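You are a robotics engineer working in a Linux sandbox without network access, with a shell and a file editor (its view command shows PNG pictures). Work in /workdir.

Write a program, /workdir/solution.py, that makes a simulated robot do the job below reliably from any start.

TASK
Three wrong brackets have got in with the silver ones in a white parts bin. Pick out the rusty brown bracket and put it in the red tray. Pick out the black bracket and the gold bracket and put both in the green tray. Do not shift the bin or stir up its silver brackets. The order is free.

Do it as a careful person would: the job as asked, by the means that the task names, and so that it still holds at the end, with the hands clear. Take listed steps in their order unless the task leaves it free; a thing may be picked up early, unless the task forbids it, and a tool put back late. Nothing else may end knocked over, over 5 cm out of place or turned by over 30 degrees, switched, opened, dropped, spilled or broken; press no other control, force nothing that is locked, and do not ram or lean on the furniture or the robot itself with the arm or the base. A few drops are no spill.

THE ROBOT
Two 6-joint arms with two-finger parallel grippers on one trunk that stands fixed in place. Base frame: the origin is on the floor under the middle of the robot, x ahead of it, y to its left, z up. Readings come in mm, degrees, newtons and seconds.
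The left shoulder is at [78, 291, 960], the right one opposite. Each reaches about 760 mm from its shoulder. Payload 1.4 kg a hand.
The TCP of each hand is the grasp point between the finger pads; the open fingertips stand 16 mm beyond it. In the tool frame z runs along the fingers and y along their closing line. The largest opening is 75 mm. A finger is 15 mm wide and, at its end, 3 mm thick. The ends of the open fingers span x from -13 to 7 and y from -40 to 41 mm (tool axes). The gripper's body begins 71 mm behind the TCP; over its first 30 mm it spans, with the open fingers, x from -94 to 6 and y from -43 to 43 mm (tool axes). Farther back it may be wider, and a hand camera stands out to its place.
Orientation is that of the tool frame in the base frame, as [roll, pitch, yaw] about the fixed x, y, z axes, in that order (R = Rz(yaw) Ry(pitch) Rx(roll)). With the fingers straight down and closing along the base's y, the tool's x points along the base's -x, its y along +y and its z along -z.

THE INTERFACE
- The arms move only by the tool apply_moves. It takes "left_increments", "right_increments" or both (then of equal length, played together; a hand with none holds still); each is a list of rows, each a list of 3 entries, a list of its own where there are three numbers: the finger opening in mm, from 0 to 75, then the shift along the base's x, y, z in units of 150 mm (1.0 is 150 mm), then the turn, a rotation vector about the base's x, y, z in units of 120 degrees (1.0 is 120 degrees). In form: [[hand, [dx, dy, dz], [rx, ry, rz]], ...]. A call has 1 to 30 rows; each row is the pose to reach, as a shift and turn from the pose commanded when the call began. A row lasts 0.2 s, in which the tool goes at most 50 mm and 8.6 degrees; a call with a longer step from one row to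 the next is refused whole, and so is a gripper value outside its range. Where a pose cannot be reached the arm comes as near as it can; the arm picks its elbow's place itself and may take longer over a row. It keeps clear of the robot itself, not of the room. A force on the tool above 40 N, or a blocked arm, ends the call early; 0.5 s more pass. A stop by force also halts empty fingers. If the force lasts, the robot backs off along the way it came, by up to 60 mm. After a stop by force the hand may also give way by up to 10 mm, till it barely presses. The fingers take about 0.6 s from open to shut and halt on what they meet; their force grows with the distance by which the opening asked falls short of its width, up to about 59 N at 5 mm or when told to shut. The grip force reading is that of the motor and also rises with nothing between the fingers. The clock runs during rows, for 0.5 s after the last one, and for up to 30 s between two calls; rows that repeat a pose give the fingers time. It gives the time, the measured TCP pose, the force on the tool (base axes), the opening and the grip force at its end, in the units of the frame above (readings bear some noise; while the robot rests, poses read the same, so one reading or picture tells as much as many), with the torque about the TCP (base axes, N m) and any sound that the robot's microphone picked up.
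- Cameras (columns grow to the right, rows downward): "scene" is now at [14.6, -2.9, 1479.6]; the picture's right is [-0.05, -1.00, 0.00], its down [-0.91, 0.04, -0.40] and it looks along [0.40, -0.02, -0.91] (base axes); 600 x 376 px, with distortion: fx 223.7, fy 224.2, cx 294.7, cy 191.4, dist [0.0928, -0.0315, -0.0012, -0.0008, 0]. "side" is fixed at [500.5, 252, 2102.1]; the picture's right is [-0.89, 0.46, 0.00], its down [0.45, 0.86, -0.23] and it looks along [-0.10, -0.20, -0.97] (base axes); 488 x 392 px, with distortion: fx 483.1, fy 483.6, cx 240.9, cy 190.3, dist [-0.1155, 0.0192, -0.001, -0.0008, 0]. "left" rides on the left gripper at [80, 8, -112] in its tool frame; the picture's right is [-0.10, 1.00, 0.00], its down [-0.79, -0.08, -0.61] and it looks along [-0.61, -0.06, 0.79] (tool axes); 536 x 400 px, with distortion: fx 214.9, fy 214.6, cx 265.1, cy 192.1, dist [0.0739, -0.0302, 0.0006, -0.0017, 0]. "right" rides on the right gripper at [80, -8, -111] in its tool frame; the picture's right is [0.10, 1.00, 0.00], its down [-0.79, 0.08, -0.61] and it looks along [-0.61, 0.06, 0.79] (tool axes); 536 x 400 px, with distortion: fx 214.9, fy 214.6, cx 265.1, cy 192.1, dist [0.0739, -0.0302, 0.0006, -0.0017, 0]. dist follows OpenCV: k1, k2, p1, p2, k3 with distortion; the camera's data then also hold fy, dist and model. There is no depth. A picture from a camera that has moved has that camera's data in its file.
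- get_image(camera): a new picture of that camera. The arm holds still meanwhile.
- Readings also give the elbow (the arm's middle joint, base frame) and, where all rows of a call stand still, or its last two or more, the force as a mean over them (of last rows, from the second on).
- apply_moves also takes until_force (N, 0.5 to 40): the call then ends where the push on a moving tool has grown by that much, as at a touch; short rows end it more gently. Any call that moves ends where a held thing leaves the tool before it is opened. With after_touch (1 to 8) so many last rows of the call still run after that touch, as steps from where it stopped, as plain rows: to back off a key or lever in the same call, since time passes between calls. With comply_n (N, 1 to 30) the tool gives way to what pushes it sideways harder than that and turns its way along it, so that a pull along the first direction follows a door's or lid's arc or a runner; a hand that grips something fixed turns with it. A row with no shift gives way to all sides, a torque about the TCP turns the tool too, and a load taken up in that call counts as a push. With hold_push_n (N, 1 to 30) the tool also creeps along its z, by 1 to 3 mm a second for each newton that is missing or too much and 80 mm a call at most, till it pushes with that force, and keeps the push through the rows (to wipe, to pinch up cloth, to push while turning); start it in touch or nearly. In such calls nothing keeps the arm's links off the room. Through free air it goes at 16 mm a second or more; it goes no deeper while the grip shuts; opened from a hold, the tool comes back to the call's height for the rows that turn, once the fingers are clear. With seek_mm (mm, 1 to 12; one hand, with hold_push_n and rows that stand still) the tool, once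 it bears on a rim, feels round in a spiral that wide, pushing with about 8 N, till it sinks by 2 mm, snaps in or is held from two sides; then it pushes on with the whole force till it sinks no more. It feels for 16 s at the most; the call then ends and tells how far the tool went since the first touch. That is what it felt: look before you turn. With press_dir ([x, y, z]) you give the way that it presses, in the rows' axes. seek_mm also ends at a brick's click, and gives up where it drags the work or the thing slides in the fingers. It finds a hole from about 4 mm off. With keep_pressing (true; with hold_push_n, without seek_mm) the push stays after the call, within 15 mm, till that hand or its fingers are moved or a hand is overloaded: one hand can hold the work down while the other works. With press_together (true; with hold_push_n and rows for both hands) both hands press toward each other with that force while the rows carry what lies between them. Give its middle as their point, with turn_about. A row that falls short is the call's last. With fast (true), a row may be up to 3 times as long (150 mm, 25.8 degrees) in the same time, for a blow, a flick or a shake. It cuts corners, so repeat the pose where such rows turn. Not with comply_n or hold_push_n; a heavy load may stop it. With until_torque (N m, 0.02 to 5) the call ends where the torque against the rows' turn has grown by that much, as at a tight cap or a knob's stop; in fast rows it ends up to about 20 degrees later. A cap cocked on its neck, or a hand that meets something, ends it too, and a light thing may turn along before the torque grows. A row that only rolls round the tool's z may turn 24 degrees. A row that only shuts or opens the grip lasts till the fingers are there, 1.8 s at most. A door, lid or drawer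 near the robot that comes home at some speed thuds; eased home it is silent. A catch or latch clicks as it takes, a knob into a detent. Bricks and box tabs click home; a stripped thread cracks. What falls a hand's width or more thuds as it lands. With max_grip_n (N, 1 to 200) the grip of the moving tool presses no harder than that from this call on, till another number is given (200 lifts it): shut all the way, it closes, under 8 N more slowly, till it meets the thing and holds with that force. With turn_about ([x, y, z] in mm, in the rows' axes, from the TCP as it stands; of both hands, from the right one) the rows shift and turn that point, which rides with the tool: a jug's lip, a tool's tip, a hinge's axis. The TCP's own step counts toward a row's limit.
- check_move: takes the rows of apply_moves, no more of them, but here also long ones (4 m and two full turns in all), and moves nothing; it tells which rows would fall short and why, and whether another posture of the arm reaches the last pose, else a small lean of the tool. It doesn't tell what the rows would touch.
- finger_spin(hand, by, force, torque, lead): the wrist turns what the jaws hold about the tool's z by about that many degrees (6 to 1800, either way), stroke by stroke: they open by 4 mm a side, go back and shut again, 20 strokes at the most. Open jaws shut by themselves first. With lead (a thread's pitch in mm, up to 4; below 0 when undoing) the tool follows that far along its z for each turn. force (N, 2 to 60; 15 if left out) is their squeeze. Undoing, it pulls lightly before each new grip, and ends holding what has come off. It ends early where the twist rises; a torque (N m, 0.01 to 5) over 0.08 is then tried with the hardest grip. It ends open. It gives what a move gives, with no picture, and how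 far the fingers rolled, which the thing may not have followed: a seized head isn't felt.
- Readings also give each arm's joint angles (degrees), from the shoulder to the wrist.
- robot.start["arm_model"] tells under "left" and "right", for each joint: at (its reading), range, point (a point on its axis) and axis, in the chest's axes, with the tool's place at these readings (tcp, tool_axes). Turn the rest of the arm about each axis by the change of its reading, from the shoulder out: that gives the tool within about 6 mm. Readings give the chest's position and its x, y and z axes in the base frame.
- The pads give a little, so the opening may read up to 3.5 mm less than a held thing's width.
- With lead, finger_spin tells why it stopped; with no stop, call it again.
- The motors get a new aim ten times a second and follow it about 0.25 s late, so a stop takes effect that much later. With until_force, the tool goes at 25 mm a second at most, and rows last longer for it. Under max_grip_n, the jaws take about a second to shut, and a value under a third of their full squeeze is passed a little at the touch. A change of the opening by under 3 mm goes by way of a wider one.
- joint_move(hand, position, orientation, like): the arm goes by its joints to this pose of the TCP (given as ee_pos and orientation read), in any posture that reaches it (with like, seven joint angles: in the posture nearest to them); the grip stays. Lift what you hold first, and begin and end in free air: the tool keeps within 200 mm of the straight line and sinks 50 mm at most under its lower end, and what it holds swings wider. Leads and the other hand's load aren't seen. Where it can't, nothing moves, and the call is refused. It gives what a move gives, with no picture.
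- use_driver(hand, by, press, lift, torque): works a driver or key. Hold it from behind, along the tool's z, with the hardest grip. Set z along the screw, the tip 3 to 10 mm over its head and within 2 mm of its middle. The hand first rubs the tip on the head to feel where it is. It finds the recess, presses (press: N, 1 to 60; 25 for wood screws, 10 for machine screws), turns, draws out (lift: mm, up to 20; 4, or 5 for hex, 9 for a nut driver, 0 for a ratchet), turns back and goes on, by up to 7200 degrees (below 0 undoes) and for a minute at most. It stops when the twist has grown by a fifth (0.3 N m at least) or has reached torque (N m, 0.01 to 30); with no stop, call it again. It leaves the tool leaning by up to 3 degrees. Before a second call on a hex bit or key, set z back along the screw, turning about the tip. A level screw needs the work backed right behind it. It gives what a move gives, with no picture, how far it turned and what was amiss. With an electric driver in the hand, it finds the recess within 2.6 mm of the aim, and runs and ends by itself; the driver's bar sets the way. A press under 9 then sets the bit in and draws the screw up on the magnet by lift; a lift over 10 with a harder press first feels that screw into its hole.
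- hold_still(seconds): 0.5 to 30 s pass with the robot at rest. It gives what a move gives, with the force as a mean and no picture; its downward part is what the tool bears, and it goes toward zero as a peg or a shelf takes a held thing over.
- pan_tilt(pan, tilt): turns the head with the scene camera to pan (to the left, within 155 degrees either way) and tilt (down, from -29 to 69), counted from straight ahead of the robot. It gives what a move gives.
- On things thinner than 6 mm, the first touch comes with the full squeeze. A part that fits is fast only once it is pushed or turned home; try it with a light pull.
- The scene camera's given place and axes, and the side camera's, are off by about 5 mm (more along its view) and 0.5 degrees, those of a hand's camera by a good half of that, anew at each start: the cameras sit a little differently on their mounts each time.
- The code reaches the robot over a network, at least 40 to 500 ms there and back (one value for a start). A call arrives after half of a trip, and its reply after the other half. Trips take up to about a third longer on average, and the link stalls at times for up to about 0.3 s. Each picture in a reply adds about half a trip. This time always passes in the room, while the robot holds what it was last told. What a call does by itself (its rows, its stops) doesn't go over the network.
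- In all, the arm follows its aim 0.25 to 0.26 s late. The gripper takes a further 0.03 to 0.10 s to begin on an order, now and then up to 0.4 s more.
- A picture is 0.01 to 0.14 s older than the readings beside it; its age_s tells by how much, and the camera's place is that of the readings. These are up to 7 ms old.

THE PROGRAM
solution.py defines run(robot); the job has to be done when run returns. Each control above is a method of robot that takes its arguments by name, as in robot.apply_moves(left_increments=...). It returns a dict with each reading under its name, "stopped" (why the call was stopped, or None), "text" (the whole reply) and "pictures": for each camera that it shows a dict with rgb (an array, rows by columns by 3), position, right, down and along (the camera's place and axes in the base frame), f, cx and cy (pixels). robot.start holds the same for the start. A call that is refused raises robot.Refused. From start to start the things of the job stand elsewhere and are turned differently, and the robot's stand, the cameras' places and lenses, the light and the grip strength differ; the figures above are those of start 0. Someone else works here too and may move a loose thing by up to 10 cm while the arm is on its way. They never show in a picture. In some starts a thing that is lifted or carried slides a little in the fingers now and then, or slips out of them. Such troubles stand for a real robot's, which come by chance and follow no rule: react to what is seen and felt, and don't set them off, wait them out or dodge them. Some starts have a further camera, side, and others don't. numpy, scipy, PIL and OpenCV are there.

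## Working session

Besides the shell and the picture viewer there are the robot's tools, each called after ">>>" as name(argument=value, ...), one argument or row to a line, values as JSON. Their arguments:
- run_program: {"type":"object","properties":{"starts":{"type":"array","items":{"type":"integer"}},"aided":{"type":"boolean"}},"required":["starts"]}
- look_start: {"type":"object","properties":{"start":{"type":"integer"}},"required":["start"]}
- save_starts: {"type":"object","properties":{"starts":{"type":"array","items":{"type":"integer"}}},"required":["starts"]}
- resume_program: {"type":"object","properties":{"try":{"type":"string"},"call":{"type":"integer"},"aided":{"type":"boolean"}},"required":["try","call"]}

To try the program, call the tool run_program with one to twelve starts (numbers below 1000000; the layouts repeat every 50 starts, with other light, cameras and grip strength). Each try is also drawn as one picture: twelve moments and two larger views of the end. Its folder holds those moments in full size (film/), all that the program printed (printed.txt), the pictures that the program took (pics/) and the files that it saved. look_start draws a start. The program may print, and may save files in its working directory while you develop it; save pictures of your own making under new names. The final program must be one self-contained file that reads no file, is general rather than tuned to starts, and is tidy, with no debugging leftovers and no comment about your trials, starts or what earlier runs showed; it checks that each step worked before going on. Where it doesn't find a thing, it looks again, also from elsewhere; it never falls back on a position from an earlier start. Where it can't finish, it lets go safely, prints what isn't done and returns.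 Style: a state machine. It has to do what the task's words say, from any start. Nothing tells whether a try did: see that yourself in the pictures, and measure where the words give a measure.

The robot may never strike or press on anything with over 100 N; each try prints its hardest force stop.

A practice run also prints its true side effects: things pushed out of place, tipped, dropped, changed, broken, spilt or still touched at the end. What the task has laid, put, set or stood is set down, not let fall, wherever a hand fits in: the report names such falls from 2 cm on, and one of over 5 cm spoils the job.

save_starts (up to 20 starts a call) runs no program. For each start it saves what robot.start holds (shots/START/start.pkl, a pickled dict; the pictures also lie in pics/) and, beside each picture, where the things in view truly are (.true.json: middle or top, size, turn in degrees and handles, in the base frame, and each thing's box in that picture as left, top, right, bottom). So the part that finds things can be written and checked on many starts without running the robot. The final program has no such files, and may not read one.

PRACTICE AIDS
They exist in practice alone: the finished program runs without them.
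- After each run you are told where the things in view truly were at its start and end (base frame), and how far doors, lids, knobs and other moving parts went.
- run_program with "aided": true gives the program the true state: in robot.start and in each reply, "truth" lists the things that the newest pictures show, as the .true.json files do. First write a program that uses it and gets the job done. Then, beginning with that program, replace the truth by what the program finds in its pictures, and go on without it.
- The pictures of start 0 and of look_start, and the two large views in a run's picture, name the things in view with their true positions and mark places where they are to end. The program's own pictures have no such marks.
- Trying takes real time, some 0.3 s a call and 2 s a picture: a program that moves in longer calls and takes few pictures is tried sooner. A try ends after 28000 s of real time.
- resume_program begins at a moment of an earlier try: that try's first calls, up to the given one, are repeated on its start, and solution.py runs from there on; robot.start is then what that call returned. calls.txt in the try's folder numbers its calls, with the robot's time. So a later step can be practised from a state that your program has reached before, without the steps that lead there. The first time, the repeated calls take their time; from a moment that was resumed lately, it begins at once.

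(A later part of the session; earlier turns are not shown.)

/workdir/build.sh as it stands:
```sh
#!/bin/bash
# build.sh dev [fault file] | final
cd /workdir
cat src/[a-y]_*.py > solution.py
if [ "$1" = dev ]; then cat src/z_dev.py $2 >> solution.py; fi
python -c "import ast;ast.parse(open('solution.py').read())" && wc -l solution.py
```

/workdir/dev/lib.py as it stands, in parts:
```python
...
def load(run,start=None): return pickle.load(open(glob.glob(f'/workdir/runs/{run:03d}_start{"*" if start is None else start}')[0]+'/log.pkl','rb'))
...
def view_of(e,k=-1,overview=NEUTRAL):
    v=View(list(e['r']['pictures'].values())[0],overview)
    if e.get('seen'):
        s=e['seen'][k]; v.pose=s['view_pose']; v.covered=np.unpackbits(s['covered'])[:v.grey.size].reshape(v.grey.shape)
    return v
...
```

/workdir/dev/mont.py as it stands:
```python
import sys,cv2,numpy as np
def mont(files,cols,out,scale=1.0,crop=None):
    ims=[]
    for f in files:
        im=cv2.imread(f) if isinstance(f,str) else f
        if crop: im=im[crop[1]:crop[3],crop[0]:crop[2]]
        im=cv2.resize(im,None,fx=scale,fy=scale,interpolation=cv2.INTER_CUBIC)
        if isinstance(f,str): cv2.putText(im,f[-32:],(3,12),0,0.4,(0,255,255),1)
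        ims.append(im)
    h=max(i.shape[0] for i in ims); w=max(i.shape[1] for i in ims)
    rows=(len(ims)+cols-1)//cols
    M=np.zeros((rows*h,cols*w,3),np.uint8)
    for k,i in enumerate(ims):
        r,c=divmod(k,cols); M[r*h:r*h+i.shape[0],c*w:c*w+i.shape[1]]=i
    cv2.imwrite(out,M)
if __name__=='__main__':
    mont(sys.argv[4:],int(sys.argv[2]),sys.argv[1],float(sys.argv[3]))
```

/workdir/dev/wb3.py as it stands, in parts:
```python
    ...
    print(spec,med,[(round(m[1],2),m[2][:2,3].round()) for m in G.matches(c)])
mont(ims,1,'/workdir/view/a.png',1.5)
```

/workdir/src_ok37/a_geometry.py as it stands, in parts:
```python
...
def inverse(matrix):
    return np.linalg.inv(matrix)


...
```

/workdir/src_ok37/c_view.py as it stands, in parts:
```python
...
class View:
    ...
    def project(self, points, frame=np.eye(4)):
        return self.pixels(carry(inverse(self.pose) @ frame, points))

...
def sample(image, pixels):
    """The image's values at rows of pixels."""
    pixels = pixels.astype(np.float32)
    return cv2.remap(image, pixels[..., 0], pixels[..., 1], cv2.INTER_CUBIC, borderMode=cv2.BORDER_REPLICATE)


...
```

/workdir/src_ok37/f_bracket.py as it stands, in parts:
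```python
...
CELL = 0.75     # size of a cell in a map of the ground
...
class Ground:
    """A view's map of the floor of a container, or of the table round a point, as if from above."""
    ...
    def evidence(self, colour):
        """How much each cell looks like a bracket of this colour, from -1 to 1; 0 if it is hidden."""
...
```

>>> run_program(
  starts=[124,125,126,127,129],
)

```text
start 124: the program ran to its end; ended at 239 s after 100 calls; force stops 0; side effects: none; picture: runs/038_start124/film.png
truly, at the start (base frame, mm): black bracket middle [426.0, 20.0, 824.0], turned 0.0 degrees; pass tray middle [342.0, 258.0, 794.0], turned -174.0 degrees; yellow zinc bracket middle [426.0, -7.0, 824.0], turned 0.0 degrees; rusty bracket middle [426.0, 47.0, 824.0], turned 0.0 degrees; reject tray middle [566.0, -203.0, 794.0], turned -7.0 degrees; steel bracket middle [474.0, 57.0, 824.0], turned -179.0 degrees; white parts bin middle [450.0, 20.0, 813.0], turned -90.0 degrees; steel bracket middle [467.0, 12.0, 824.0], turned 117.0 degrees; steel bracket middle [478.0, 41.0, 824.0], turned 177.0 degrees; steel bracket middle [475.0, 12.0, 827.0], turned 165.0 degrees; steel bracket middle [472.0, 1.0, 829.0], turned 153.0 degrees; steel bracket middle [473.0, -2.0, 829.0], turned 153.0 degrees; steel bracket middle [485.0, 26.0, 826.0], turned -93.0 degrees; steel bracket middle [474.0, -19.0, 826.0], turned -13.0 degrees; steel bracket middle [492.0, 3.0, 831.0], turned 85.0 degrees
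truly, at the end (base frame, mm): black bracket middle [323.0, 253.0, 788.0], turned -79.0 degrees; pass tray middle [342.0, 258.0, 794.0], turned -174.0 degrees; yellow zinc bracket middle [362.0, 256.0, 788.0], turned -78.0 degrees; rusty bracket middle [572.0, -207.0, 789.0], turned 2.0 degrees; reject tray middle [566.0, -203.0, 794.0], turned -7.0 degrees; steel bracket middle [474.0, 57.0, 824.0], turned -179.0 degrees; steel bracket middle [474.0, -19.0, 826.0], turned -13.0 degrees; steel bracket middle [477.0, -18.0, 824.0], turned -11.0 degrees; steel bracket middle [478.0, 41.0, 824.0], turned 177.0 degrees; steel bracket middle [621.0, 340.0, 783.0], turned 8.0 degrees; steel bracket middle [473.0, -2.0, 829.0], turned 153.0 degrees; lamp button middle [646.0, -426.0, 802.0], slid to -0.0 (shut 0.0, open 2.0); steel bracket middle [472.0, 1.0, 829.0], turned 153.0 degrees; steel bracket middle [621.0, 274.0, 784.0], turned -26.0 degrees; white parts bin middle [450.0, 20.0, 813.0], turned -90.0 degrees; steel bracket middle [485.0, 26.0, 826.0], turned -93.0 degrees
truly, parts that move: lamp button slides from 0 (shut) to 2 (open) mm: -0 at the start, -0 to -0 on the way, -0 at the end
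block rate 0.06
101 calls; {'survey': 1, 'approach': 3, 'grasp': 3, 'deliver': 4, 'back_off': 2}

start 125: the program ran to its end; ended at 197 s after 94 calls; force stops 0; side effects: none; picture: runs/038_start125/film.png
truly, at the start (base frame, mm): black bracket middle [426.0, 20.0, 824.0], turned 0.0 degrees; pass tray middle [355.0, 175.0, 794.0], turned 18.0 degrees; yellow zinc bracket middle [426.0, -7.0, 824.0], turned 0.0 degrees; rusty bracket middle [426.0, 47.0, 824.0], turned 0.0 degrees; reject tray middle [504.0, -188.0, 794.0], turned -55.0 degrees; steel bracket middle [474.0, 57.0, 824.0], turned -179.0 degrees; steel bracket middle [478.0, 41.0, 824.0], turned 177.0 degrees; white parts bin middle [450.0, 20.0, 813.0], turned -90.0 degrees; steel bracket middle [467.0, 12.0, 824.0], turned 117.0 degrees; steel bracket middle [475.0, 12.0, 827.0], turned 165.0 degrees; steel bracket middle [474.0, -19.0, 826.0], turned -13.0 degrees; steel bracket middle [485.0, 26.0, 826.0], turned -93.0 degrees; steel bracket middle [473.0, -2.0, 829.0], turned 153.0 degrees; steel bracket middle [472.0, 1.0, 829.0], turned 153.0 degrees; steel bracket middle [492.0, 3.0, 831.0], turned 85.0 degrees; steel bracket middle [621.0, 274.0, 784.0], turned -26.0 degrees
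truly, at the end (base frame, mm): black bracket middle [375.0, 177.0, 788.0], turned -69.0 degrees; pass tray middle [355.0, 175.0, 794.0], turned 18.0 degrees; yellow zinc bracket middle [336.0, 166.0, 788.0], turned -72.0 degrees; rusty bracket middle [505.0, -188.0, 788.0], turned 14.0 degrees; reject tray middle [504.0, -188.0, 794.0], turned -55.0 degrees; steel bracket middle [474.0, 57.0, 824.0], turned -179.0 degrees; steel bracket middle [478.0, 41.0, 824.0], turned 177.0 degrees; steel bracket middle [474.0, -19.0, 826.0], turned -13.0 degrees; steel bracket middle [621.0, 340.0, 783.0], turned 8.0 degrees; steel bracket middle [477.0, -18.0, 824.0], turned -11.0 degrees; steel bracket middle [621.0, 274.0, 784.0], turned -26.0 degrees; white parts bin middle [450.0, 20.0, 813.0], turned -90.0 degrees; steel bracket middle [485.0, 26.0, 826.0], turned -93.0 degrees; steel bracket middle [473.0, -2.0, 829.0], turned 153.0 degrees; steel bracket middle [467.0, 12.0, 824.0], turned 118.0 degrees; steel bracket middle [472.0, 1.0, 829.0], turned 153.0 degrees
truly, parts that move: lamp button slides from 0 (shut) to 2 (open) mm: -0 at the start, -0 to -0 on the way, -0 at the end
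block rate 0.06
95 calls; {'survey': 1, 'approach': 4, 'grasp': 3, 'deliver': 3, 'back_off': 3}

start 126: the program ran to its end; ended at 443 s after 184 calls; force stops 0; side effects: none; picture: runs/038_start126/film.png
truly, at the start (base frame, mm): black bracket middle [426.0, 70.0, 824.0], turned 0.0 degrees; pass tray middle [406.0, 311.0, 794.0], turned 53.0 degrees; yellow zinc bracket middle [426.0, 43.0, 824.0], turned 0.0 degrees; rusty bracket middle [426.0, 97.0, 824.0], turned 0.0 degrees; reject tray middle [360.0, -89.0, 794.0], turned -164.0 degrees; steel bracket middle [474.0, 107.0, 824.0], turned -179.0 degrees; steel bracket middle [478.0, 91.0, 824.0], turned 177.0 degrees; white parts bin middle [450.0, 70.0, 813.0], turned -90.0 degrees; steel bracket middle [467.0, 62.0, 824.0], turned 117.0 degrees; steel bracket middle [475.0, 62.0, 827.0], turned 165.0 degrees; steel bracket middle [472.0, 51.0, 829.0], turned 153.0 degrees; steel bracket middle [485.0, 76.0, 826.0], turned -93.0 degrees; steel bracket middle [473.0, 48.0, 829.0], turned 153.0 degrees; steel bracket middle [474.0, 31.0, 826.0], turned -13.0 degrees; steel bracket middle [492.0, 53.0, 831.0], turned 85.0 degrees; steel bracket middle [477.0, 32.0, 824.0], turned -11.0 degrees
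truly, at the end (base frame, mm): black bracket middle [408.0, 311.0, 790.0], turned 2.0 degrees; pass tray middle [406.0, 311.0, 794.0], turned 53.0 degrees; yellow zinc bracket middle [410.0, 312.0, 788.0], turned 3.0 degrees; rusty bracket middle [361.0, -90.0, 788.0], turned -49.0 degrees; reject tray middle [360.0, -89.0, 794.0], turned -164.0 degrees; steel bracket middle [474.0, 107.0, 824.0], turned -179.0 degrees; steel bracket middle [478.0, 91.0, 824.0], turned 177.0 degrees; white parts bin middle [450.0, 70.0, 813.0], turned -90.0 degrees; steel bracket middle [485.0, 76.0, 826.0], turned -93.0 degrees; steel bracket middle [467.0, 62.0, 824.0], turned 118.0 degrees; steel bracket middle [475.0, 62.0, 827.0], turned 165.0 degrees; steel bracket middle [621.0, 390.0, 783.0], turned 8.0 degrees; steel bracket middle [621.0, 324.0, 784.0], turned -26.0 degrees; steel bracket middle [472.0, 51.0, 829.0], turned 153.0 degrees; steel bracket middle [473.0, 48.0, 829.0], turned 153.0 degrees; steel bracket middle [492.0, 53.0, 831.0], turned 86.0 degrees
block rate 0.06
Not done: the gold bracket was not seen in the green tray.
185 calls; {'survey': 1, 'approach': 5, 'grasp': 4, 'deliver': 6, 'put_back': 1, 'back_off': 5}

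start 127: the program ran to its end; ended at 219 s after 95 calls; force stops 0; side effects: none; picture: runs/038_start127/film.png
truly, at the start (base frame, mm): black bracket middle [476.0, 70.0, 824.0], turned 0.0 degrees; pass tray middle [413.0, 273.0, 794.0], turned -130.0 degrees; yellow zinc bracket middle [476.0, 43.0, 824.0], turned 0.0 degrees; rusty bracket middle [476.0, 97.0, 824.0], turned 0.0 degrees; reject tray middle [459.0, -188.0, 794.0], turned -166.0 degrees; steel bracket middle [524.0, 107.0, 824.0], turned -179.0 degrees; white parts bin middle [500.0, 70.0, 813.0], turned -90.0 degrees; steel bracket middle [517.0, 62.0, 824.0], turned 117.0 degrees; steel bracket middle [528.0, 91.0, 824.0], turned 177.0 degrees; steel bracket middle [525.0, 62.0, 827.0], turned 165.0 degrees; steel bracket middle [522.0, 51.0, 829.0], turned 153.0 degrees; steel bracket middle [523.0, 48.0, 829.0], turned 153.0 degrees; steel bracket middle [535.0, 76.0, 826.0], turned -93.0 degrees; steel bracket middle [524.0, 31.0, 826.0], turned -13.0 degrees; steel bracket middle [542.0, 53.0, 831.0], turned 85.0 degrees
truly, at the end (base frame, mm): black bracket middle [400.0, 256.0, 788.0], turned -50.0 degrees; pass tray middle [413.0, 273.0, 794.0], turned -130.0 degrees; yellow zinc bracket middle [428.0, 286.0, 788.0], turned -29.0 degrees; rusty bracket middle [458.0, -189.0, 788.0], turned 19.0 degrees; reject tray middle [459.0, -188.0, 794.0], turned -166.0 degrees; steel bracket middle [524.0, 107.0, 824.0], turned -179.0 degrees; steel bracket middle [528.0, 91.0, 824.0], turned 177.0 degrees; white parts bin middle [500.0, 70.0, 813.0], turned -90.0 degrees; steel bracket middle [535.0, 76.0, 826.0], turned -93.0 degrees; steel bracket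 middle [517.0, 62.0, 824.0], turned 118.0 degrees; steel bracket middle [525.0, 62.0, 827.0], turned 165.0 degrees; steel bracket middle [522.0, 51.0, 829.0], turned 153.0 degrees; steel bracket middle [523.0, 48.0, 829.0], turned 153.0 degrees; steel bracket middle [542.0, 53.0, 831.0], turned 86.0 degrees
truly, parts that move: lamp button slides from 0 (shut) to 2 (open) mm: -0 at the start, -0 to -0 on the way, -0 at the end
block rate 0.06
96 calls; {'survey': 1, 'approach': 4, 'grasp': 4, 'deliver': 3, 'back_off': 1}

start 129: the program ran to its end; ended at 181 s after 81 calls; force stops 0; side effects: none; picture: runs/038_start129/film.png
truly, at the start (base frame, mm): black bracket middle [426.0, 20.0, 824.0], turned 0.0 degrees; pass tray middle [478.0, 270.0, 794.0], turned 98.0 degrees; yellow zinc bracket middle [426.0, -7.0, 824.0], turned 0.0 degrees; rusty bracket middle [426.0, 47.0, 824.0], turned 0.0 degrees; reject tray middle [392.0, -160.0, 794.0], turned 70.0 degrees; steel bracket middle [474.0, -19.0, 826.0], turned -13.0 degrees; steel bracket middle [473.0, -2.0, 829.0], turned 153.0 degrees; steel bracket middle [467.0, 12.0, 824.0], turned 117.0 degrees; steel bracket middle [475.0, 12.0, 827.0], turned 165.0 degrees; steel bracket middle [492.0, 3.0, 831.0], turned 85.0 degrees; white parts bin middle [450.0, 20.0, 813.0], turned -90.0 degrees; steel bracket middle [485.0, 26.0, 826.0], turned -93.0 degrees; steel bracket middle [478.0, 41.0, 824.0], turned 177.0 degrees; steel bracket middle [474.0, 57.0, 824.0], turned -179.0 degrees; steel bracket middle [621.0, 274.0, 784.0], turned -26.0 degrees; steel bracket middle [621.0, 340.0, 783.0], turned 8.0 degrees
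truly, at the end (base frame, mm): black bracket middle [474.0, 291.0, 788.0], turned 13.0 degrees; pass tray middle [478.0, 270.0, 794.0], turned 98.0 degrees; yellow zinc bracket middle [482.0, 250.0, 788.0], turned 7.0 degrees; rusty bracket middle [393.0, -160.0, 788.0], turned 22.0 degrees; reject tray middle [392.0, -160.0, 794.0], turned 70.0 degrees; steel bracket middle [474.0, 57.0, 824.0], turned -179.0 degrees; steel bracket middle [474.0, -19.0, 826.0], turned -13.0 degrees; steel bracket middle [621.0, 340.0, 783.0], turned 8.0 degrees; steel bracket middle [621.0, 274.0, 784.0], turned -26.0 degrees; steel bracket middle [478.0, 41.0, 824.0], turned 177.0 degrees; steel bracket middle [473.0, -2.0, 829.0], turned 153.0 degrees; steel bracket middle [472.0, 1.0, 829.0], turned 153.0 degrees; steel bracket middle [467.0, 12.0, 824.0], turned 118.0 degrees; steel bracket middle [492.0, 3.0, 831.0], turned 86.0 degrees; white parts bin middle [450.0, 20.0, 813.0], turned -90.0 degrees; steel bracket middle [485.0, 26.0, 826.0], turned -93.0 degrees
truly, parts that move: right cupboard left door turns from 0 (shut) to 100 (open) degrees: 0 at the start, 0 to 0 on the way, 0 at the end; lamp button slides from 0 (shut) to 2 (open) mm: -0 at the start, -0 to -0 on the way, -0 at the end
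block rate 0.06
82 calls; {'survey': 1, 'approach': 3, 'grasp': 3, 'deliver': 3, 'back_off': 1}
```

```bash
cd /workdir; ./build.sh dev dev/fault_slip.py
```

```text
1476 solution.py
```

>>> run_program(
  starts=[130,131,132,133,134,135],
)

```text
start 130: the program ran to its end; ended at 266 s after 123 calls; force stops 0; side effects: none; picture: runs/039_start130/film.png
truly, at the start (base frame, mm): black bracket middle [426.0, 20.0, 824.0], turned 0.0 degrees; pass tray middle [386.0, 165.0, 794.0], turned -67.0 degrees; yellow zinc bracket middle [426.0, -7.0, 824.0], turned 0.0 degrees; rusty bracket middle [426.0, 47.0, 824.0], turned 0.0 degrees; reject tray middle [393.0, -242.0, 794.0], turned 100.0 degrees; steel bracket middle [474.0, 57.0, 824.0], turned -179.0 degrees; steel bracket middle [478.0, 41.0, 824.0], turned 177.0 degrees; white parts bin middle [450.0, 20.0, 813.0], turned -90.0 degrees; steel bracket middle [467.0, 12.0, 824.0], turned 117.0 degrees; steel bracket middle [475.0, 12.0, 827.0], turned 165.0 degrees; steel bracket middle [485.0, 26.0, 826.0], turned -93.0 degrees; steel bracket middle [472.0, 1.0, 829.0], turned 153.0 degrees; steel bracket middle [473.0, -2.0, 829.0], turned 153.0 degrees; steel bracket middle [492.0, 3.0, 831.0], turned 85.0 degrees; steel bracket middle [474.0, -19.0, 826.0], turned -13.0 degrees; steel bracket middle [477.0, -18.0, 824.0], turned -11.0 degrees
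truly, at the end (base frame, mm): black bracket middle [394.0, 146.0, 788.0], turned -24.0 degrees; pass tray middle [386.0, 165.0, 794.0], turned -67.0 degrees; yellow zinc bracket middle [378.0, 185.0, 788.0], turned 27.0 degrees; rusty bracket middle [394.0, -241.0, 788.0], turned 13.0 degrees; reject tray middle [393.0, -242.0, 794.0], turned 100.0 degrees; steel bracket middle [474.0, 57.0, 824.0], turned -179.0 degrees; steel bracket middle [621.0, 340.0, 783.0], turned 8.0 degrees; steel bracket middle [474.0, -19.0, 826.0], turned -13.0 degrees; steel bracket middle [477.0, -18.0, 824.0], turned -11.0 degrees; steel bracket middle [478.0, 41.0, 824.0], turned 177.0 degrees; steel bracket middle [621.0, 274.0, 784.0], turned -26.0 degrees; steel bracket middle [473.0, -2.0, 829.0], turned 153.0 degrees; steel bracket middle [472.0, 1.0, 829.0], turned 153.0 degrees; white parts bin middle [450.0, 20.0, 813.0], turned -90.0 degrees; steel bracket middle [485.0, 26.0, 826.0], turned -93.0 degrees; steel bracket middle [467.0, 12.0, 824.0], turned 118.0 degrees
124 calls; {'survey': 1, 'approach': 6, 'grasp': 6, 'deliver': 6, 'recover': 3}

start 131: the program ran to its end; ended at 277 s after 122 calls; force stops 0; side effects: none; picture: runs/039_start131/film.png
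truly, at the start (base frame, mm): black bracket middle [426.0, 20.0, 824.0], turned 0.0 degrees; pass tray middle [512.0, 217.0, 794.0], turned -52.0 degrees; yellow zinc bracket middle [426.0, -7.0, 824.0], turned 0.0 degrees; rusty bracket middle [426.0, 47.0, 824.0], turned 0.0 degrees; reject tray middle [380.0, -209.0, 794.0], turned -64.0 degrees; steel bracket middle [474.0, 57.0, 824.0], turned -179.0 degrees; steel bracket middle [474.0, -19.0, 826.0], turned -13.0 degrees; steel bracket middle [473.0, -2.0, 829.0], turned 153.0 degrees; steel bracket middle [472.0, 1.0, 829.0], turned 153.0 degrees; steel bracket middle [478.0, 41.0, 824.0], turned 177.0 degrees; steel bracket middle [467.0, 12.0, 824.0], turned 117.0 degrees; white parts bin middle [450.0, 20.0, 813.0], turned -90.0 degrees; steel bracket middle [475.0, 12.0, 827.0], turned 165.0 degrees; steel bracket middle [485.0, 26.0, 826.0], turned -93.0 degrees; steel bracket middle [492.0, 3.0, 831.0], turned 85.0 degrees; steel bracket middle [621.0, 274.0, 784.0], turned -26.0 degrees
truly, at the end (base frame, mm): black bracket middle [501.0, 232.0, 788.0], turned 36.0 degrees; pass tray middle [512.0, 217.0, 794.0], turned -52.0 degrees; yellow zinc bracket middle [523.0, 200.0, 788.0], turned 35.0 degrees; rusty bracket middle [383.0, -208.0, 789.0], turned 16.0 degrees; reject tray middle [380.0, -209.0, 794.0], turned -64.0 degrees; steel bracket middle [474.0, 57.0, 824.0], turned -179.0 degrees; steel bracket middle [621.0, 340.0, 783.0], turned 8.0 degrees; steel bracket middle [478.0, 41.0, 824.0], turned 177.0 degrees; steel bracket middle [621.0, 274.0, 784.0], turned -26.0 degrees; steel bracket middle [474.0, -19.0, 826.0], turned -13.0 degrees; steel bracket middle [473.0, -2.0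, 829.0], turned 153.0 degrees; white parts bin middle [450.0, 20.0, 813.0], turned -90.0 degrees; steel bracket middle [485.0, 26.0, 826.0], turned -93.0 degrees; steel bracket middle [472.0, 1.0, 829.0], turned 153.0 degrees; steel bracket middle [467.0, 12.0, 824.0], turned 118.0 degrees; steel bracket middle [475.0, 12.0, 827.0], turned 165.0 degrees
truly, parts that move: lamp button slides from 0 (shut) to 2 (open) mm: -0 at the start, -0 to -0 on the way, -0 at the end
123 calls; {'survey': 1, 'approach': 6, 'grasp': 6, 'deliver': 6, 'recover': 3}

start 132: the program ran to its end; ended at 717 s after 276 calls; force stops 0; side effects: none; picture: runs/039_start132/film.png
truly, at the start (base frame, mm): black bracket middle [426.0, -30.0, 824.0], turned 0.0 degrees; pass tray middle [507.0, 190.0, 794.0], turned 115.0 degrees; yellow zinc bracket middle [426.0, -57.0, 824.0], turned 0.0 degrees; rusty bracket middle [426.0, -3.0, 824.0], turned 0.0 degrees; reject tray middle [370.0, -204.0, 794.0], turned 108.0 degrees; steel bracket middle [474.0, -69.0, 826.0], turned -13.0 degrees; steel bracket middle [473.0, -52.0, 829.0], turned 153.0 degrees; steel bracket middle [472.0, -49.0, 829.0], turned 153.0 degrees; steel bracket middle [467.0, -38.0, 824.0], turned 117.0 degrees; steel bracket middle [475.0, -38.0, 827.0], turned 165.0 degrees; white parts bin middle [450.0, -30.0, 813.0], turned -90.0 degrees; steel bracket middle [492.0, -47.0, 831.0], turned 85.0 degrees; steel bracket middle [485.0, -24.0, 826.0], turned -93.0 degrees; steel bracket middle [478.0, -9.0, 824.0], turned 177.0 degrees; steel bracket middle [474.0, 7.0, 824.0], turned -179.0 degrees; steel bracket middle [621.0, 224.0, 784.0], turned -26.0 degrees
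truly, at the end (base frame, mm): black bracket middle [499.0, 204.0, 791.0], turned -86.0 degrees; pass tray middle [507.0, 190.0, 794.0], turned 115.0 degrees; yellow zinc bracket middle [514.0, 170.0, 788.0], turned 17.0 degrees; rusty bracket middle [364.0, -269.0, 788.0], turned -174.0 degrees; reject tray middle [362.0, -268.0, 794.0], turned 110.0 degrees; steel bracket middle [474.0, -69.0, 826.0], turned -14.0 degrees; steel bracket middle [477.0, -68.0, 824.0], turned -12.0 degrees; steel bracket middle [473.0, -54.0, 829.0], turned 152.0 degrees; steel bracket middle [621.0, 290.0, 783.0], turned 8.0 degrees; steel bracket middle [472.0, -50.0, 829.0], turned 151.0 degrees; steel bracket middle [466.0, -38.0, 824.0], turned 115.0 degrees; steel bracket middle [621.0, 224.0, 784.0], turned -26.0 degrees; steel bracket middle [474.0, -37.0, 827.0], turned 161.0 degrees; steel bracket middle [492.0, -45.0, 831.0], turned 89.0 degrees; pocket tray middle [632.0, 430.0, 784.0], turned -90.0 degrees; steel bracket middle [474.0, 7.0, 824.0], turned -179.0 degrees
truly, parts that move: lamp button slides from 0 (shut) to 2 (open) mm: -0 at the start, -0 to -0 on the way, -0 at the end; right cupboard left door turns from 0 (shut) to 100 (open) degrees: 0 at the start, 0 to 0 on the way, 0 at the end; sample button slides from 0 (shut) to 2 (open) mm: -0 at the start, -0 to -0 on the way, -0 at the end; tare button slides from 0 (shut) to 2 (open) mm: -0 at the start, -0 to -0 on the way, -0 at the end
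Not done: the black bracket was not seen in the green tray.
277 calls; {'survey': 1, 'approach': 7, 'grasp': 6, 'deliver': 6, 'recover': 3}

start 133: the program ran to its end; ended at 776 s after 280 calls; force stops 0; side effects: none; picture: runs/039_start133/film.png
truly, at the start (base frame, mm): black bracket middle [376.0, 20.0, 824.0], turned 0.0 degrees; pass tray middle [431.0, 298.0, 794.0], turned 38.0 degrees; yellow zinc bracket middle [376.0, -7.0, 824.0], turned 0.0 degrees; rusty bracket middle [376.0, 47.0, 824.0], turned 0.0 degrees; reject tray middle [489.0, -203.0, 794.0], turned 1.0 degrees; steel bracket middle [424.0, 57.0, 824.0], turned -179.0 degrees; steel bracket middle [428.0, 41.0, 824.0], turned 177.0 degrees; steel bracket middle [417.0, 12.0, 824.0], turned 117.0 degrees; steel bracket middle [435.0, 26.0, 826.0], turned -93.0 degrees; steel bracket middle [425.0, 12.0, 827.0], turned 165.0 degrees; white parts bin middle [400.0, 20.0, 813.0], turned -90.0 degrees; steel bracket middle [422.0, 1.0, 829.0], turned 153.0 degrees; steel bracket middle [423.0, -2.0, 829.0], turned 153.0 degrees; steel bracket middle [424.0, -19.0, 826.0], turned -13.0 degrees; steel bracket middle [442.0, 3.0, 831.0], turned 85.0 degrees; steel bracket middle [427.0, -18.0, 824.0], turned -11.0 degrees
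truly, at the end (base frame, mm): black bracket middle [447.0, 310.0, 788.0], turned 137.0 degrees; pass tray middle [431.0, 298.0, 794.0], turned 38.0 degrees; yellow zinc bracket middle [459.0, 236.0, 787.0], turned -77.0 degrees; rusty bracket middle [455.0, -71.0, 784.0], turned 3.0 degrees; reject tray middle [489.0, -203.0, 794.0], turned 1.0 degrees; steel bracket middle [571.0, 340.0, 783.0], turned 8.0 degrees; steel bracket middle [424.0, 57.0, 824.0], turned -179.0 degrees; steel bracket middle [571.0, 274.0, 784.0], turned -26.0 degrees; steel bracket middle [424.0, -19.0, 826.0], turned -13.0 degrees; steel bracket middle [428.0, 41.0, 824.0], turned 177.0 degrees; steel bracket middle [427.0, -18.0, 824.0], turned -11.0 degrees; pocket tray middle [582.0, 480.0, 784.0], turned -90.0 degrees; steel bracket middle [423.0, -2.0, 829.0], turned 153.0 degrees; steel bracket middle [435.0, 26.0, 826.0], turned -93.0 degrees; steel bracket middle [422.0, 1.0, 829.0], turned 153.0 degrees; white parts bin middle [400.0, 20.0, 813.0], turned -90.0 degrees
truly, parts that move: sample button slides from 0 (shut) to 2 (open) mm: -0 at the start, -0 to -0 on the way, -0 at the end; lamp button slides from 0 (shut) to 2 (open) mm: -0 at the start, -0 to -0 on the way, -0 at the end
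Not done: the rusty bracket was not seen in the red tray.
Not done: the gold bracket was not seen in the green tray.
281 calls; {'survey': 1, 'approach': 4, 'grasp': 4, 'deliver': 4, 'recover': 3}

start 134: the program ran to its end; ended at 545 s after 203 calls; force stops 0; side effects: none; picture: runs/039_start134/film.png
truly, at the start (base frame, mm): black bracket middle [476.0, -30.0, 824.0], turned 0.0 degrees; pass tray middle [522.0, 152.0, 794.0], turned -146.0 degrees; yellow zinc bracket middle [476.0, -57.0, 824.0], turned 0.0 degrees; rusty bracket middle [476.0, -3.0, 824.0], turned 0.0 degrees; reject tray middle [496.0, -262.0, 794.0], turned -62.0 degrees; steel bracket middle [524.0, -69.0, 826.0], turned -13.0 degrees; steel bracket middle [523.0, -52.0, 829.0], turned 153.0 degrees; steel bracket middle [522.0, -49.0, 829.0], turned 153.0 degrees; steel bracket middle [524.0, 7.0, 824.0], turned -179.0 degrees; white parts bin middle [500.0, -30.0, 813.0], turned -90.0 degrees; steel bracket middle [525.0, -38.0, 827.0], turned 165.0 degrees; steel bracket middle [528.0, -9.0, 824.0], turned 177.0 degrees; steel bracket middle [542.0, -47.0, 831.0], turned 85.0 degrees; steel bracket middle [535.0, -24.0, 826.0], turned -93.0 degrees; steel bracket middle [671.0, 223.0, 784.0], turned -26.0 degrees
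truly, at the end (base frame, mm): black bracket middle [505.0, 139.0, 788.0], turned 112.0 degrees; pass tray middle [522.0, 154.0, 794.0], turned -146.0 degrees; yellow zinc bracket middle [542.0, 164.0, 789.0], turned -46.0 degrees; rusty bracket middle [475.0, -217.0, 788.0], turned 15.0 degrees; reject tray middle [494.0, -251.0, 794.0], turned -64.0 degrees; steel bracket middle [524.0, -69.0, 826.0], turned -13.0 degrees; steel bracket middle [523.0, -52.0, 829.0], turned 153.0 degrees; steel bracket middle [522.0, -50.0, 829.0], turned 153.0 degrees; steel bracket middle [517.0, -39.0, 824.0], turned 118.0 degrees; steel bracket middle [525.0, -38.0, 827.0], turned 165.0 degrees; steel bracket middle [542.0, -47.0, 831.0], turned 86.0 degrees; white parts bin middle [500.0, -30.0, 813.0], turned -90.0 degrees
truly, parts that move: lamp button slides from 0 (shut) to 2 (open) mm: -0 at the start, -0 to -0 on the way, -0 at the end; right cupboard left door turns from 0 (shut) to 100 (open) degrees: 0 at the start, 0 to 0 on the way, 0 at the end; lamp head turns from -30 (shut) to 45 (open) degrees: 45 at the start, 45 to 45 on the way, 45 at the end
204 calls; {'survey': 1, 'approach': 9, 'grasp': 7, 'deliver': 5, 'recover': 3}

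start 135: the program ran to its end; ended at 295 s after 136 calls; force stops 0; side effects: none; picture: runs/039_start135/film.png
truly, at the start (base frame, mm): black bracket middle [426.0, 70.0, 824.0], turned 0.0 degrees; pass tray middle [384.0, 214.0, 794.0], turned -107.0 degrees; yellow zinc bracket middle [426.0, 43.0, 824.0], turned 0.0 degrees; rusty bracket middle [426.0, 97.0, 824.0], turned 0.0 degrees; reject tray middle [428.0, -143.0, 794.0], turned 91.0 degrees; steel bracket middle [474.0, 107.0, 824.0], turned -179.0 degrees; steel bracket middle [478.0, 91.0, 824.0], turned 177.0 degrees; white parts bin middle [450.0, 70.0, 813.0], turned -90.0 degrees; steel bracket middle [474.0, 31.0, 826.0], turned -13.0 degrees; steel bracket middle [467.0, 62.0, 824.0], turned 117.0 degrees; steel bracket middle [485.0, 76.0, 826.0], turned -93.0 degrees; steel bracket middle [475.0, 62.0, 827.0], turned 165.0 degrees; steel bracket middle [473.0, 48.0, 829.0], turned 153.0 degrees; steel bracket middle [472.0, 51.0, 829.0], turned 153.0 degrees; steel bracket middle [492.0, 53.0, 831.0], turned 85.0 degrees; steel bracket middle [621.0, 324.0, 784.0], turned -26.0 degrees
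truly, at the end (base frame, mm): black bracket middle [392.0, 233.0, 788.0], turned -12.0 degrees; pass tray middle [384.0, 214.0, 794.0], turned -107.0 degrees; yellow zinc bracket middle [377.0, 194.0, 788.0], turned -16.0 degrees; rusty bracket middle [430.0, -143.0, 789.0], turned 8.0 degrees; reject tray middle [428.0, -143.0, 794.0], turned 91.0 degrees; steel bracket middle [474.0, 107.0, 824.0], turned -179.0 degrees; steel bracket middle [478.0, 91.0, 824.0], turned 177.0 degrees; white parts bin middle [450.0, 70.0, 813.0], turned -90.0 degrees; steel bracket middle [485.0, 76.0, 826.0], turned -93.0 degrees; steel bracket middle [467.0, 62.0, 824.0], turned 118.0 degrees; steel bracket middle [475.0, 62.0, 827.0], turned 165.0 degrees; steel bracket middle [621.0, 390.0, 783.0], turned 8.0 degrees; steel bracket middle [621.0, 324.0, 784.0], turned -26.0 degrees; steel bracket middle [472.0, 51.0, 829.0], turned 153.0 degrees; steel bracket middle [473.0, 48.0, 829.0], turned 153.0 degrees; steel bracket middle [492.0, 53.0, 831.0], turned 86.0 degrees
137 calls; {'survey': 1, 'approach': 6, 'grasp': 6, 'deliver': 6, 'recover': 3}
```

```bash
cd /workdir; grep -vE "move (left|right)| q=" runs/039_start133/trace.txt | cut -c1-150 | uniq -c | sed -n '8,100p'; grep -l recover runs/*/trace.txt | tr '\n' ' '
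```

```text
      1 [13 t=31.2] approach rusty right w=23.5
      1 [14 t=39.8] confirm rusty right w=23.5
      1       rusty in bin: [(684, 0.63, [-25.0, 26.8, -21.5], 2, 1.0), (491, 0.56, [-14.5, 26.8, -21.9], 0, 0.9)]
      1 [15 t=39.8] grasp rusty right w=23.5
      1     steer bin 11.0 True [-0.4 -0.2 -1.4 -0.2 -0.1 -0.0]
      1     steer bin 0 True [-0.1  1.2  0.2  0.1 -0.1  0.0]
      1 [20 t=47.8] deliver rusty right w=13.3
      1   FAULT drop rusty row 7 of 19 
      1 [22 t=54.0] recover rusty right w=0.0
      1 [23 t=55.8] choose rusty right w=22.8
      1 [23 t=55.8] scout rusty right w=22.8
      1 [23 t=55.8] locate rusty right w=22.8
      1       rusty in table: [(133, 0.19, [448.8, -69.5, 787.0], 6, 0.0)]
      1       gold in bin: [(774, 0.77, [-25.0, -27.2, -21.5], -2, 1.0), (669, 0.61, [-21.2, -27.2, -21.5], -2, 1.0)]
      1       black in bin: [(735, 0.72, [-24.2, -0.2, -21.5], -2, 1.0), (692, 0.66, [-22.8, -0.2, -21.5], -4, 1.0)]
      1       rusty in bin: []
      1       gold in bin: [(906, 0.95, [-24.2, -27.2, -21.5], 0, 1.0), (900, 0.96, [-24.2, -27.2, -21.5], 0, 1.0)]
      1       black in bin: [(781, 0.81, [-24.2, -0.2, -21.5], -2, 1.0), (784, 0.83, [-24.2, -0.2, -21.5], -2, 1.0)]
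      1       rusty in bin: []
      1       gold in bin: [(542, 0.59, [-22.0, -27.2, -21.5], 4, 1.0), (544, 0.6, [-22.0, -27.2, -21.5], 4, 1.0)]
      1       black in bin: []
      1       rusty in bin: []
      1       gold in bin: [(945, 0.94, [-24.2, -27.2, -21.5], 0, 1.0), (940, 0.95, [-24.2, -27.2, -21.5], 0, 1.0)]
      1       black in bin: [(842, 0.82, [-24.2, -0.2, -21.5], -2, 1.0), (848, 0.84, [-24.2, -0.2, -21.5], -2, 1.0), (44, 0.11, [41.0, -24.2, -19.0], -178, 0.
      1       rusty in bin: []
      4       rusty in red: []
      1       rusty in table: [(78, 0.1, [462.1, -70.3, 784.1], 80, 0.9)]
      5       rusty in table: []
      4       rusty in green: []
      1 [66 t=183.1] choose rusty right w=22.8
      1 [68 t=192.9] scout rusty left w=75.0
      1 [73 t=208.3] locate rusty left w=23.1
      1       rusty in table: [(166, 0.2, [471.3, -55.3, 784.1], -6, 0.9), (143, 0.14, [466.8, -55.3, 784.5], 6, 1.0)]
      1       gold in bin: [(834, 0.85, [-24.2, -27.2, -21.5], 2, 1.0), (829, 0.86, [-24.2, -27.2, -21.5], 2, 1.0)]
      1       black in bin: [(757, 0.78, [-23.5, -0.2, -21.5], 0, 1.0), (766, 0.81, [-24.2, -0.2, -21.5], 0, 1.0)]
      1       rusty in bin: []
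      1       gold in bin: [(910, 0.78, [-24.2, -27.2, -21.5], 2, 1.0), (917, 0.81, [-24.2, -27.2, -21.5], 2, 1.0)]
      1       black in bin: [(845, 0.74, [-25.0, -0.2, -21.5], 2, 1.0), (861, 0.78, [-24.2, -0.2, -21.5], 0, 1.0)]
      1       rusty in bin: []
      1       gold in bin: [(817, 0.82, [-24.2, -26.5, -21.5], 0, 1.0), (816, 0.84, [-24.2, -26.5, -21.5], 0, 1.0)]
      1       black in bin: [(575, 0.6, [-24.2, 0.5, -21.5], 2, 1.0), (342, 0.3, [-18.2, -0.2, -21.9], -14, 0.9), (238, 0.18, [-31.8, 2.0, -21.5], 156, 1.0)]
      1       rusty in bin: []
      1       gold in bin: [(868, 0.79, [-22.8, -27.2, -21.5], 2, 1.0), (881, 0.82, [-24.2, -27.2, -21.5], 2, 1.0)]
      1       black in bin: [(749, 0.71, [-24.2, -0.2, -21.5], 0, 1.0), (631, 0.58, [-21.2, -0.2, -21.5], 2, 1.0), (575, 0.54, [-32.5, 1.2, -21.9], 172, 0.9)]
      1       rusty in bin: []
      4       rusty in red: []
      6       rusty in table: []
      4       rusty in green: []
      1 [114 t=321.6] choose rusty left w=23.1
      1 [115 t=326.6] scout rusty right w=22.8
      1     116 red NOT MEASURED
      1 [119 t=335.8] locate rusty right w=22.8
      1       rusty in table: [(214, 0.24, [450.3, -68.0, 784.5], 2, 1.0)]
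      1       gold in bin: [(749, 0.72, [-22.0, -27.2, -21.5], -2, 1.0), (834, 0.85, [-24.2, -27.2, -21.5], -2, 1.0)]
      1       black in bin: [(524, 0.49, [-22.0, -0.2, -21.5], 0, 1.0), (607, 0.61, [-25.0, -0.2, -21.5], -2, 1.0), (165, 0.24, [39.5, 53.8, -21.5], -128, 1.0
      1       rusty in bin: []
      1       gold in bin: [(909, 0.95, [-24.2, -27.2, -21.5], 0, 1.0), (901, 0.97, [-24.2, -27.2, -21.5], 0, 1.0)]
      1       black in bin: [(785, 0.82, [-24.2, -0.2, -21.5], -2, 1.0), (656, 0.68, [-28.0, -0.2, -21.5], -176, 1.0)]
      1       rusty in bin: []
      1       gold in bin: [(573, 0.63, [-22.0, -27.2, -21.5], 4, 1.0), (574, 0.64, [-22.0, -27.2, -21.5], 4, 1.0)]
      1       black in bin: []
      1       rusty in bin: []
      1       gold in bin: [(947, 0.94, [-24.2, -27.2, -21.5], 0, 1.0), (943, 0.95, [-24.2, -27.2, -21.5], 0, 1.0)]
      1       black in bin: [(856, 0.82, [-24.2, -0.2, -21.5], -2, 1.0), (860, 0.85, [-24.2, -0.2, -21.5], -2, 1.0), (44, 0.11, [38.8, -24.2, -19.0], -178, 0.
      1       rusty in bin: []
      4       rusty in red: []
      1       rusty in table: [(64, 0.08, [462.1, -70.3, 784.1], 72, 0.9)]
      5       rusty in table: []
      1 [151 t=429.8] choose rusty right w=22.8
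      1 [152 t=435.7] scout gold left w=23.1
      1 [154 t=441.3] locate gold left w=23.1
      1       black in bin: [(831, 0.84, [-24.2, -0.2, -21.5], 0, 1.0), (838, 0.87, [-24.2, -0.2, -21.5], 0, 1.0)]
      1       gold in bin: [(848, 0.85, [-23.5, -27.2, -21.5], 2, 1.0), (849, 0.87, [-24.2, -27.2, -21.5], 2, 1.0)]
      1 [156 t=447.3] approach gold left w=23.1
      1 [157 t=454.1] confirm gold left w=23.1
      1       gold in bin: [(723, 0.66, [-24.2, -27.2, -21.5], 2, 1.0), (716, 0.66, [-25.0, -27.2, -21.5], 0, 1.0), (451, 0.51, [-12.2, -27.2, -21.9], -2, 0.9
      1 [158 t=454.1] grasp gold left w=23.1
      1     steer bin 11.0 True [-0.7 -0.3 -0.4  0.2  0.2 -0.1]
      1     steer bin 0 True [ 0.1 -0.9  1.3 -0.1  0.1 -0.0]
      1 [163 t=462.7] deliver gold left w=13.2
      1   FAULT drop gold row 11 of 21 
      1 [165 t=469.7] recover gold left w=0.0
      1 [166 t=471.5] choose gold left w=23.1
      1 [166 t=471.5] scout gold left w=23.1
      1 [166 t=471.5] locate gold left w=23.1
      1       gold in table: [(24, 0.07, [456.7, 255.4, 787.0], -32, 0.0)]
      4       gold in green: []
      5       gold in table: []
      1       gold in table: [(94, 0.2, [467.4, 247.1, 787.0], -76, 0.0)]
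      1       black in bin: [(787, 0.82, [-23.5, -0.2, -21.5], 0, 1.0), (802, 0.86, [-24.2, -0.2, -21.5], 0, 1.0)]
      1       gold in bin: []
      1       black in bin: [(842, 0.75, [-24.2, -0.2, -21.5], 0, 1.0), (848, 0.77, [-24.2, -0.2, -21.5], 2, 1.0)]
      1       gold in bin: []
runs/014_start21/trace.txt runs/014_start22/trace.txt runs/014_start23/trace.txt runs/014_start24/trace.txt runs/016_start21/trace.txt runs/016_start23/trace.txt runs/016_start24/trace.txt runs/016_start25/trace.txt runs/016_start26/trace.txt runs/016_start27/trace.txt runs/018_start24/trace.txt runs/018_start28/trace.txt runs/018_start35/trace.txt runs/018_start36/trace.txt runs/018_start38/trace.txt runs/018_start40/trace.txt runs/018_start41/trace.txt runs/018_start42/trace.txt runs/021_start28/trace.txt runs/021_start39/trace.txt runs/021_start43/trace.txt runs/021_start44/trace.txt runs/022_start28/trace.txt runs/022_start45/trace.txt runs/022_start46/trace.txt runs/022_start47/trace.txt runs/022_start48/trace.txt runs/022_start49/trace.txt runs/039_start130/trace.txt runs/039_start131/trace.txt runs/039_start132/trace.txt runs/039_start133/trace.txt runs/039_start134/trace.txt runs/039_start135/trace.txt 
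```

```bash
cd /workdir; grep -E "in table: \[\(" runs/039_start133/trace.txt | cut -c1-140; cd dev; export OMP_NUM_THREADS=1 OPENBLAS_NUM_THREADS=1; cat > wb5.py <<'E'
from lib import *
# usage: run start colour : panels of table grounds with candidates
run,st,c=int(sys.argv[1]),int(sys.argv[2]),sys.argv[3]; L=load(run,st); ims=[]
for i,e in enumerate(L):
    for cc,g,f in e.get('found',[]):
        if cc==c and g=='table' and f and max(m[1] for m in f)>.05:
            cam=list(e['r']['pictures'])[0]; v=view_of(e,overview=L[0]['r']['pictures'][cam]); G=Ground(v,*e['ground']); px=v.project(G.cells,e['ground'][1])
            m=max(f,key=lambda m:m[1]); p=(inverse(G.origin)@m[2])[:2,3]; col,row=((p-G.cells[0,0,:2])/CELL).round().astype(int)
            rgb=np.clip(sample(v.rgb,px),0,255); rgb=(255*(rgb/255)**.6).astype(np.uint8)[...,::-1]
            g=lambda x:cv2.cvtColor(np.clip(x*127+128,0,255).astype(np.uint8),cv2.COLOR_GRAY2BGR)
            s=np.s_[row-40:row+40,col-40:col+40]
            im=np.hstack([rgb[s],g(G.evidence(c))[s],g(G.tints[0]*2)[s],g(G.tints[1]*2)[s]]); cv2.putText(im,f'{i} {m[1]:.2f}',(2,10),0,.4,(0,0,255),1); ims.append(im)
            cs=np.s_[row-8:row+8,col-8:col+8]; print(i,cam,'eye',G.eye,[np.percentile(t[cs],[10,50,90]) for t in G.tints])
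mont(ims[:8],2,'/workdir/view/'+sys.argv[4]+'.png',2)
E
python wb5.py 39 133 rusty a;  python wb5.py 39 133 gold b
```

```text
      rusty in table: [(133, 0.19, [448.8, -69.5, 787.0], 6, 0.0)]
      rusty in table: [(78, 0.1, [462.1, -70.3, 784.1], 80, 0.9)]
      rusty in table: [(166, 0.2, [471.3, -55.3, 784.1], -6, 0.9), (143, 0.14, [466.8, -55.3, 784.5], 6, 1.0)]
      rusty in table: [(214, 0.24, [450.3, -68.0, 784.5], 2, 1.0)]
      rusty in table: [(64, 0.08, [462.1, -70.3, 784.1], 72, 0.9)]
      gold in table: [(24, 0.07, [456.7, 255.4, 787.0], -32, 0.0)]
      gold in table: [(94, 0.2, [467.4, 247.1, 787.0], -76, 0.0)]
      gold in table: [(104, 0.21, [469.7, 246.3, 787.0], -74, 0.0)]
24 right eye [ 25.51 -69.07 216.60] [array([0.23, 0.55, 0.61]), array([-0.63, -0.51, -0.12]), array([3.22, 3.65, 4.00])]
43 right eye [-162.66  -80.11  143.52] [array([0.00, 0.38, 0.53]), array([-0.54, -0.28,  0.02]), array([3.59, 3.73, 4.13])]
74 left eye [-84.08  87.25 196.70] [array([-0.05,  0.50,  0.59]), array([-0.60, -0.45,  0.02]), array([2.98, 3.64, 5.20])]
121 right eye [ 25.90 -68.19 216.91] [array([0.36, 0.55, 0.60]), array([-0.63, -0.55, -0.25]), array([3.32, 3.62, 3.85])]
140 right eye [-161.59  -79.51  143.80] [array([-0.00,  0.41,  0.56]), array([-0.56, -0.25,  0.01]), array([3.35, 3.74, 4.25])]
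167 left eye [-71.60  15.92 218.06] [array([0.01, 0.04, 0.16]), array([-0.63, -0.21, -0.02]), array([4.18, 5.03, 5.35])]
187 left eye [-102.74   40.00  202.69] [array([-0.00,  0.12,  0.17]), array([-0.72, -0.44,  0.00]), array([4.10, 4.67, 5.33])]
229 left eye [-103.15   40.54  202.22] [array([-0.00,  0.12,  0.17]), array([-0.72, -0.42,  0.00]), array([3.99, 4.65, 5.24])]
```

View /workdir/view/a.png

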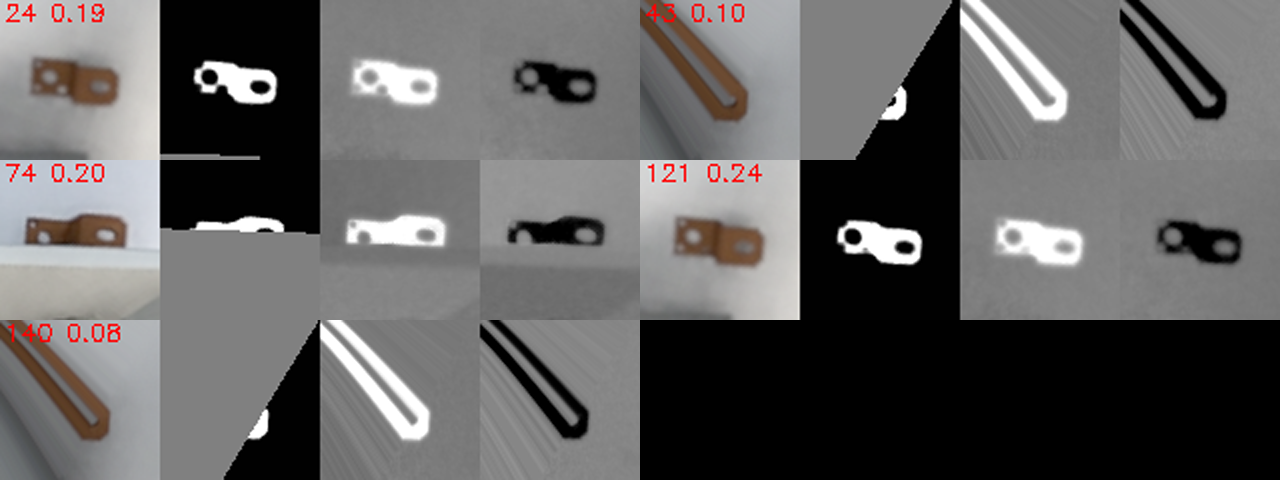

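View /workdir/view/b.png

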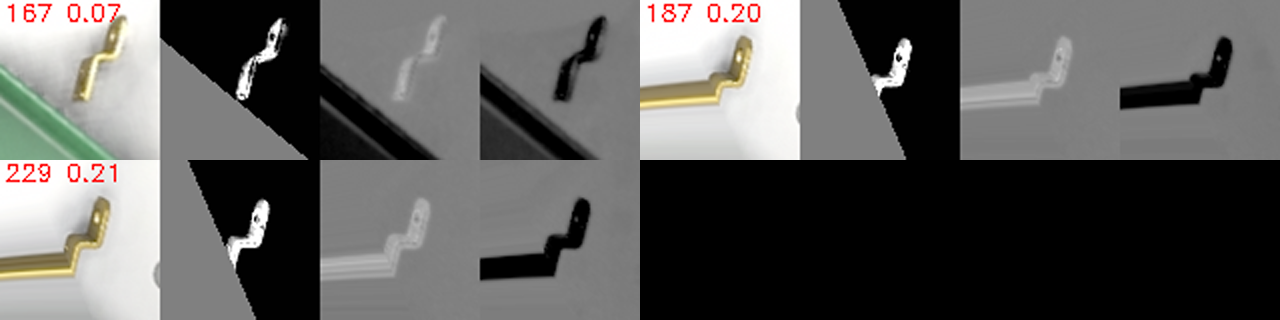

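```bash
cd /workdir/dev; export OMP_NUM_THREADS=1 OPENBLAS_NUM_THREADS=1; cat > mkg.py <<'E'
from lib import *
from collections import Counter
import zlib
out=[]; cnt=Counter()
for run in map(int,sys.argv[2:]):
    for d in sorted(glob.glob(f'/workdir/runs/{run:03d}_start*'),key=lambda p:int(p.split('start')[1])):
        st=int(d.split('start')[1]); L=pickle.load(open(d+'/log.pkl','rb'))
        for i,e in enumerate(L):
            if 'ground' not in e: continue
            g=e['ground']
            if len(g)!=4 or not isinstance(g[0],str): cnt[run,'old',len(g)]+=1; continue
            cam=list(e['r']['pictures'])[0]; cnt[run,g[0]]+=1
            ov=dict(rgb=np.asarray(L[0]['r']['pictures'][cam]['rgb']))
            out.append(dict(id=(run,st,i),e=dict(r=dict(pictures=e['r']['pictures']),seen=e.get('seen'),found=e.get('found',[]),ground=g),ov=ov))
print(sorted(cnt.items())); pickle.dump(out,open(sys.argv[1],'wb'))
E
python mkg.py gslip.pkl 14 16 18 21 22 39; ls -la gslip.pkl; python - <<'E'
from lib import *
for run,st in ((14,21),(16,21),(18,24),(21,28)):
    L=load(run,st)
    g=[e['ground'] for e in L if 'ground' in e]; print(run,len(g),[type(x).__name__ for x in g[-1]] if g else None, [k for k in L[-3]])
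E
```

```text
[((14, 'old', 3), 156), ((16, 'bin'), 68), ((16, 'green'), 27), ((16, 'red'), 21), ((16, 'table'), 20), ((18, 'bin'), 81), ((18, 'green'), 31), ((18, 'red'), 24), ((18, 'table'), 32), ((21, 'bin'), 40), ((21, 'green'), 17), ((21, 'red'), 14), ((21, 'table'), 40), ((22, 'bin'), 56), ((22, 'green'), 22), ((22, 'red'), 18), ((22, 'table'), 26), ((39, 'bin'), 97), ((39, 'green'), 66), ((39, 'red'), 47), ((39, 'table'), 76)]
-rw-r--r-- 1 agent agent 589603605 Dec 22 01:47 gslip.pkl
14 53 ['str', 'ndarray', 'dict'] ['call', 'kw', 'r']
16 23 ['str', 'ndarray', 'dict', 'int'] ['call', 'kw', 'r']
18 17 ['str', 'ndarray', 'dict', 'int'] ['call', 'kw', 'r']
21 63 ['str', 'ndarray', 'dict', 'int'] ['call', 'kw', 'r']
```

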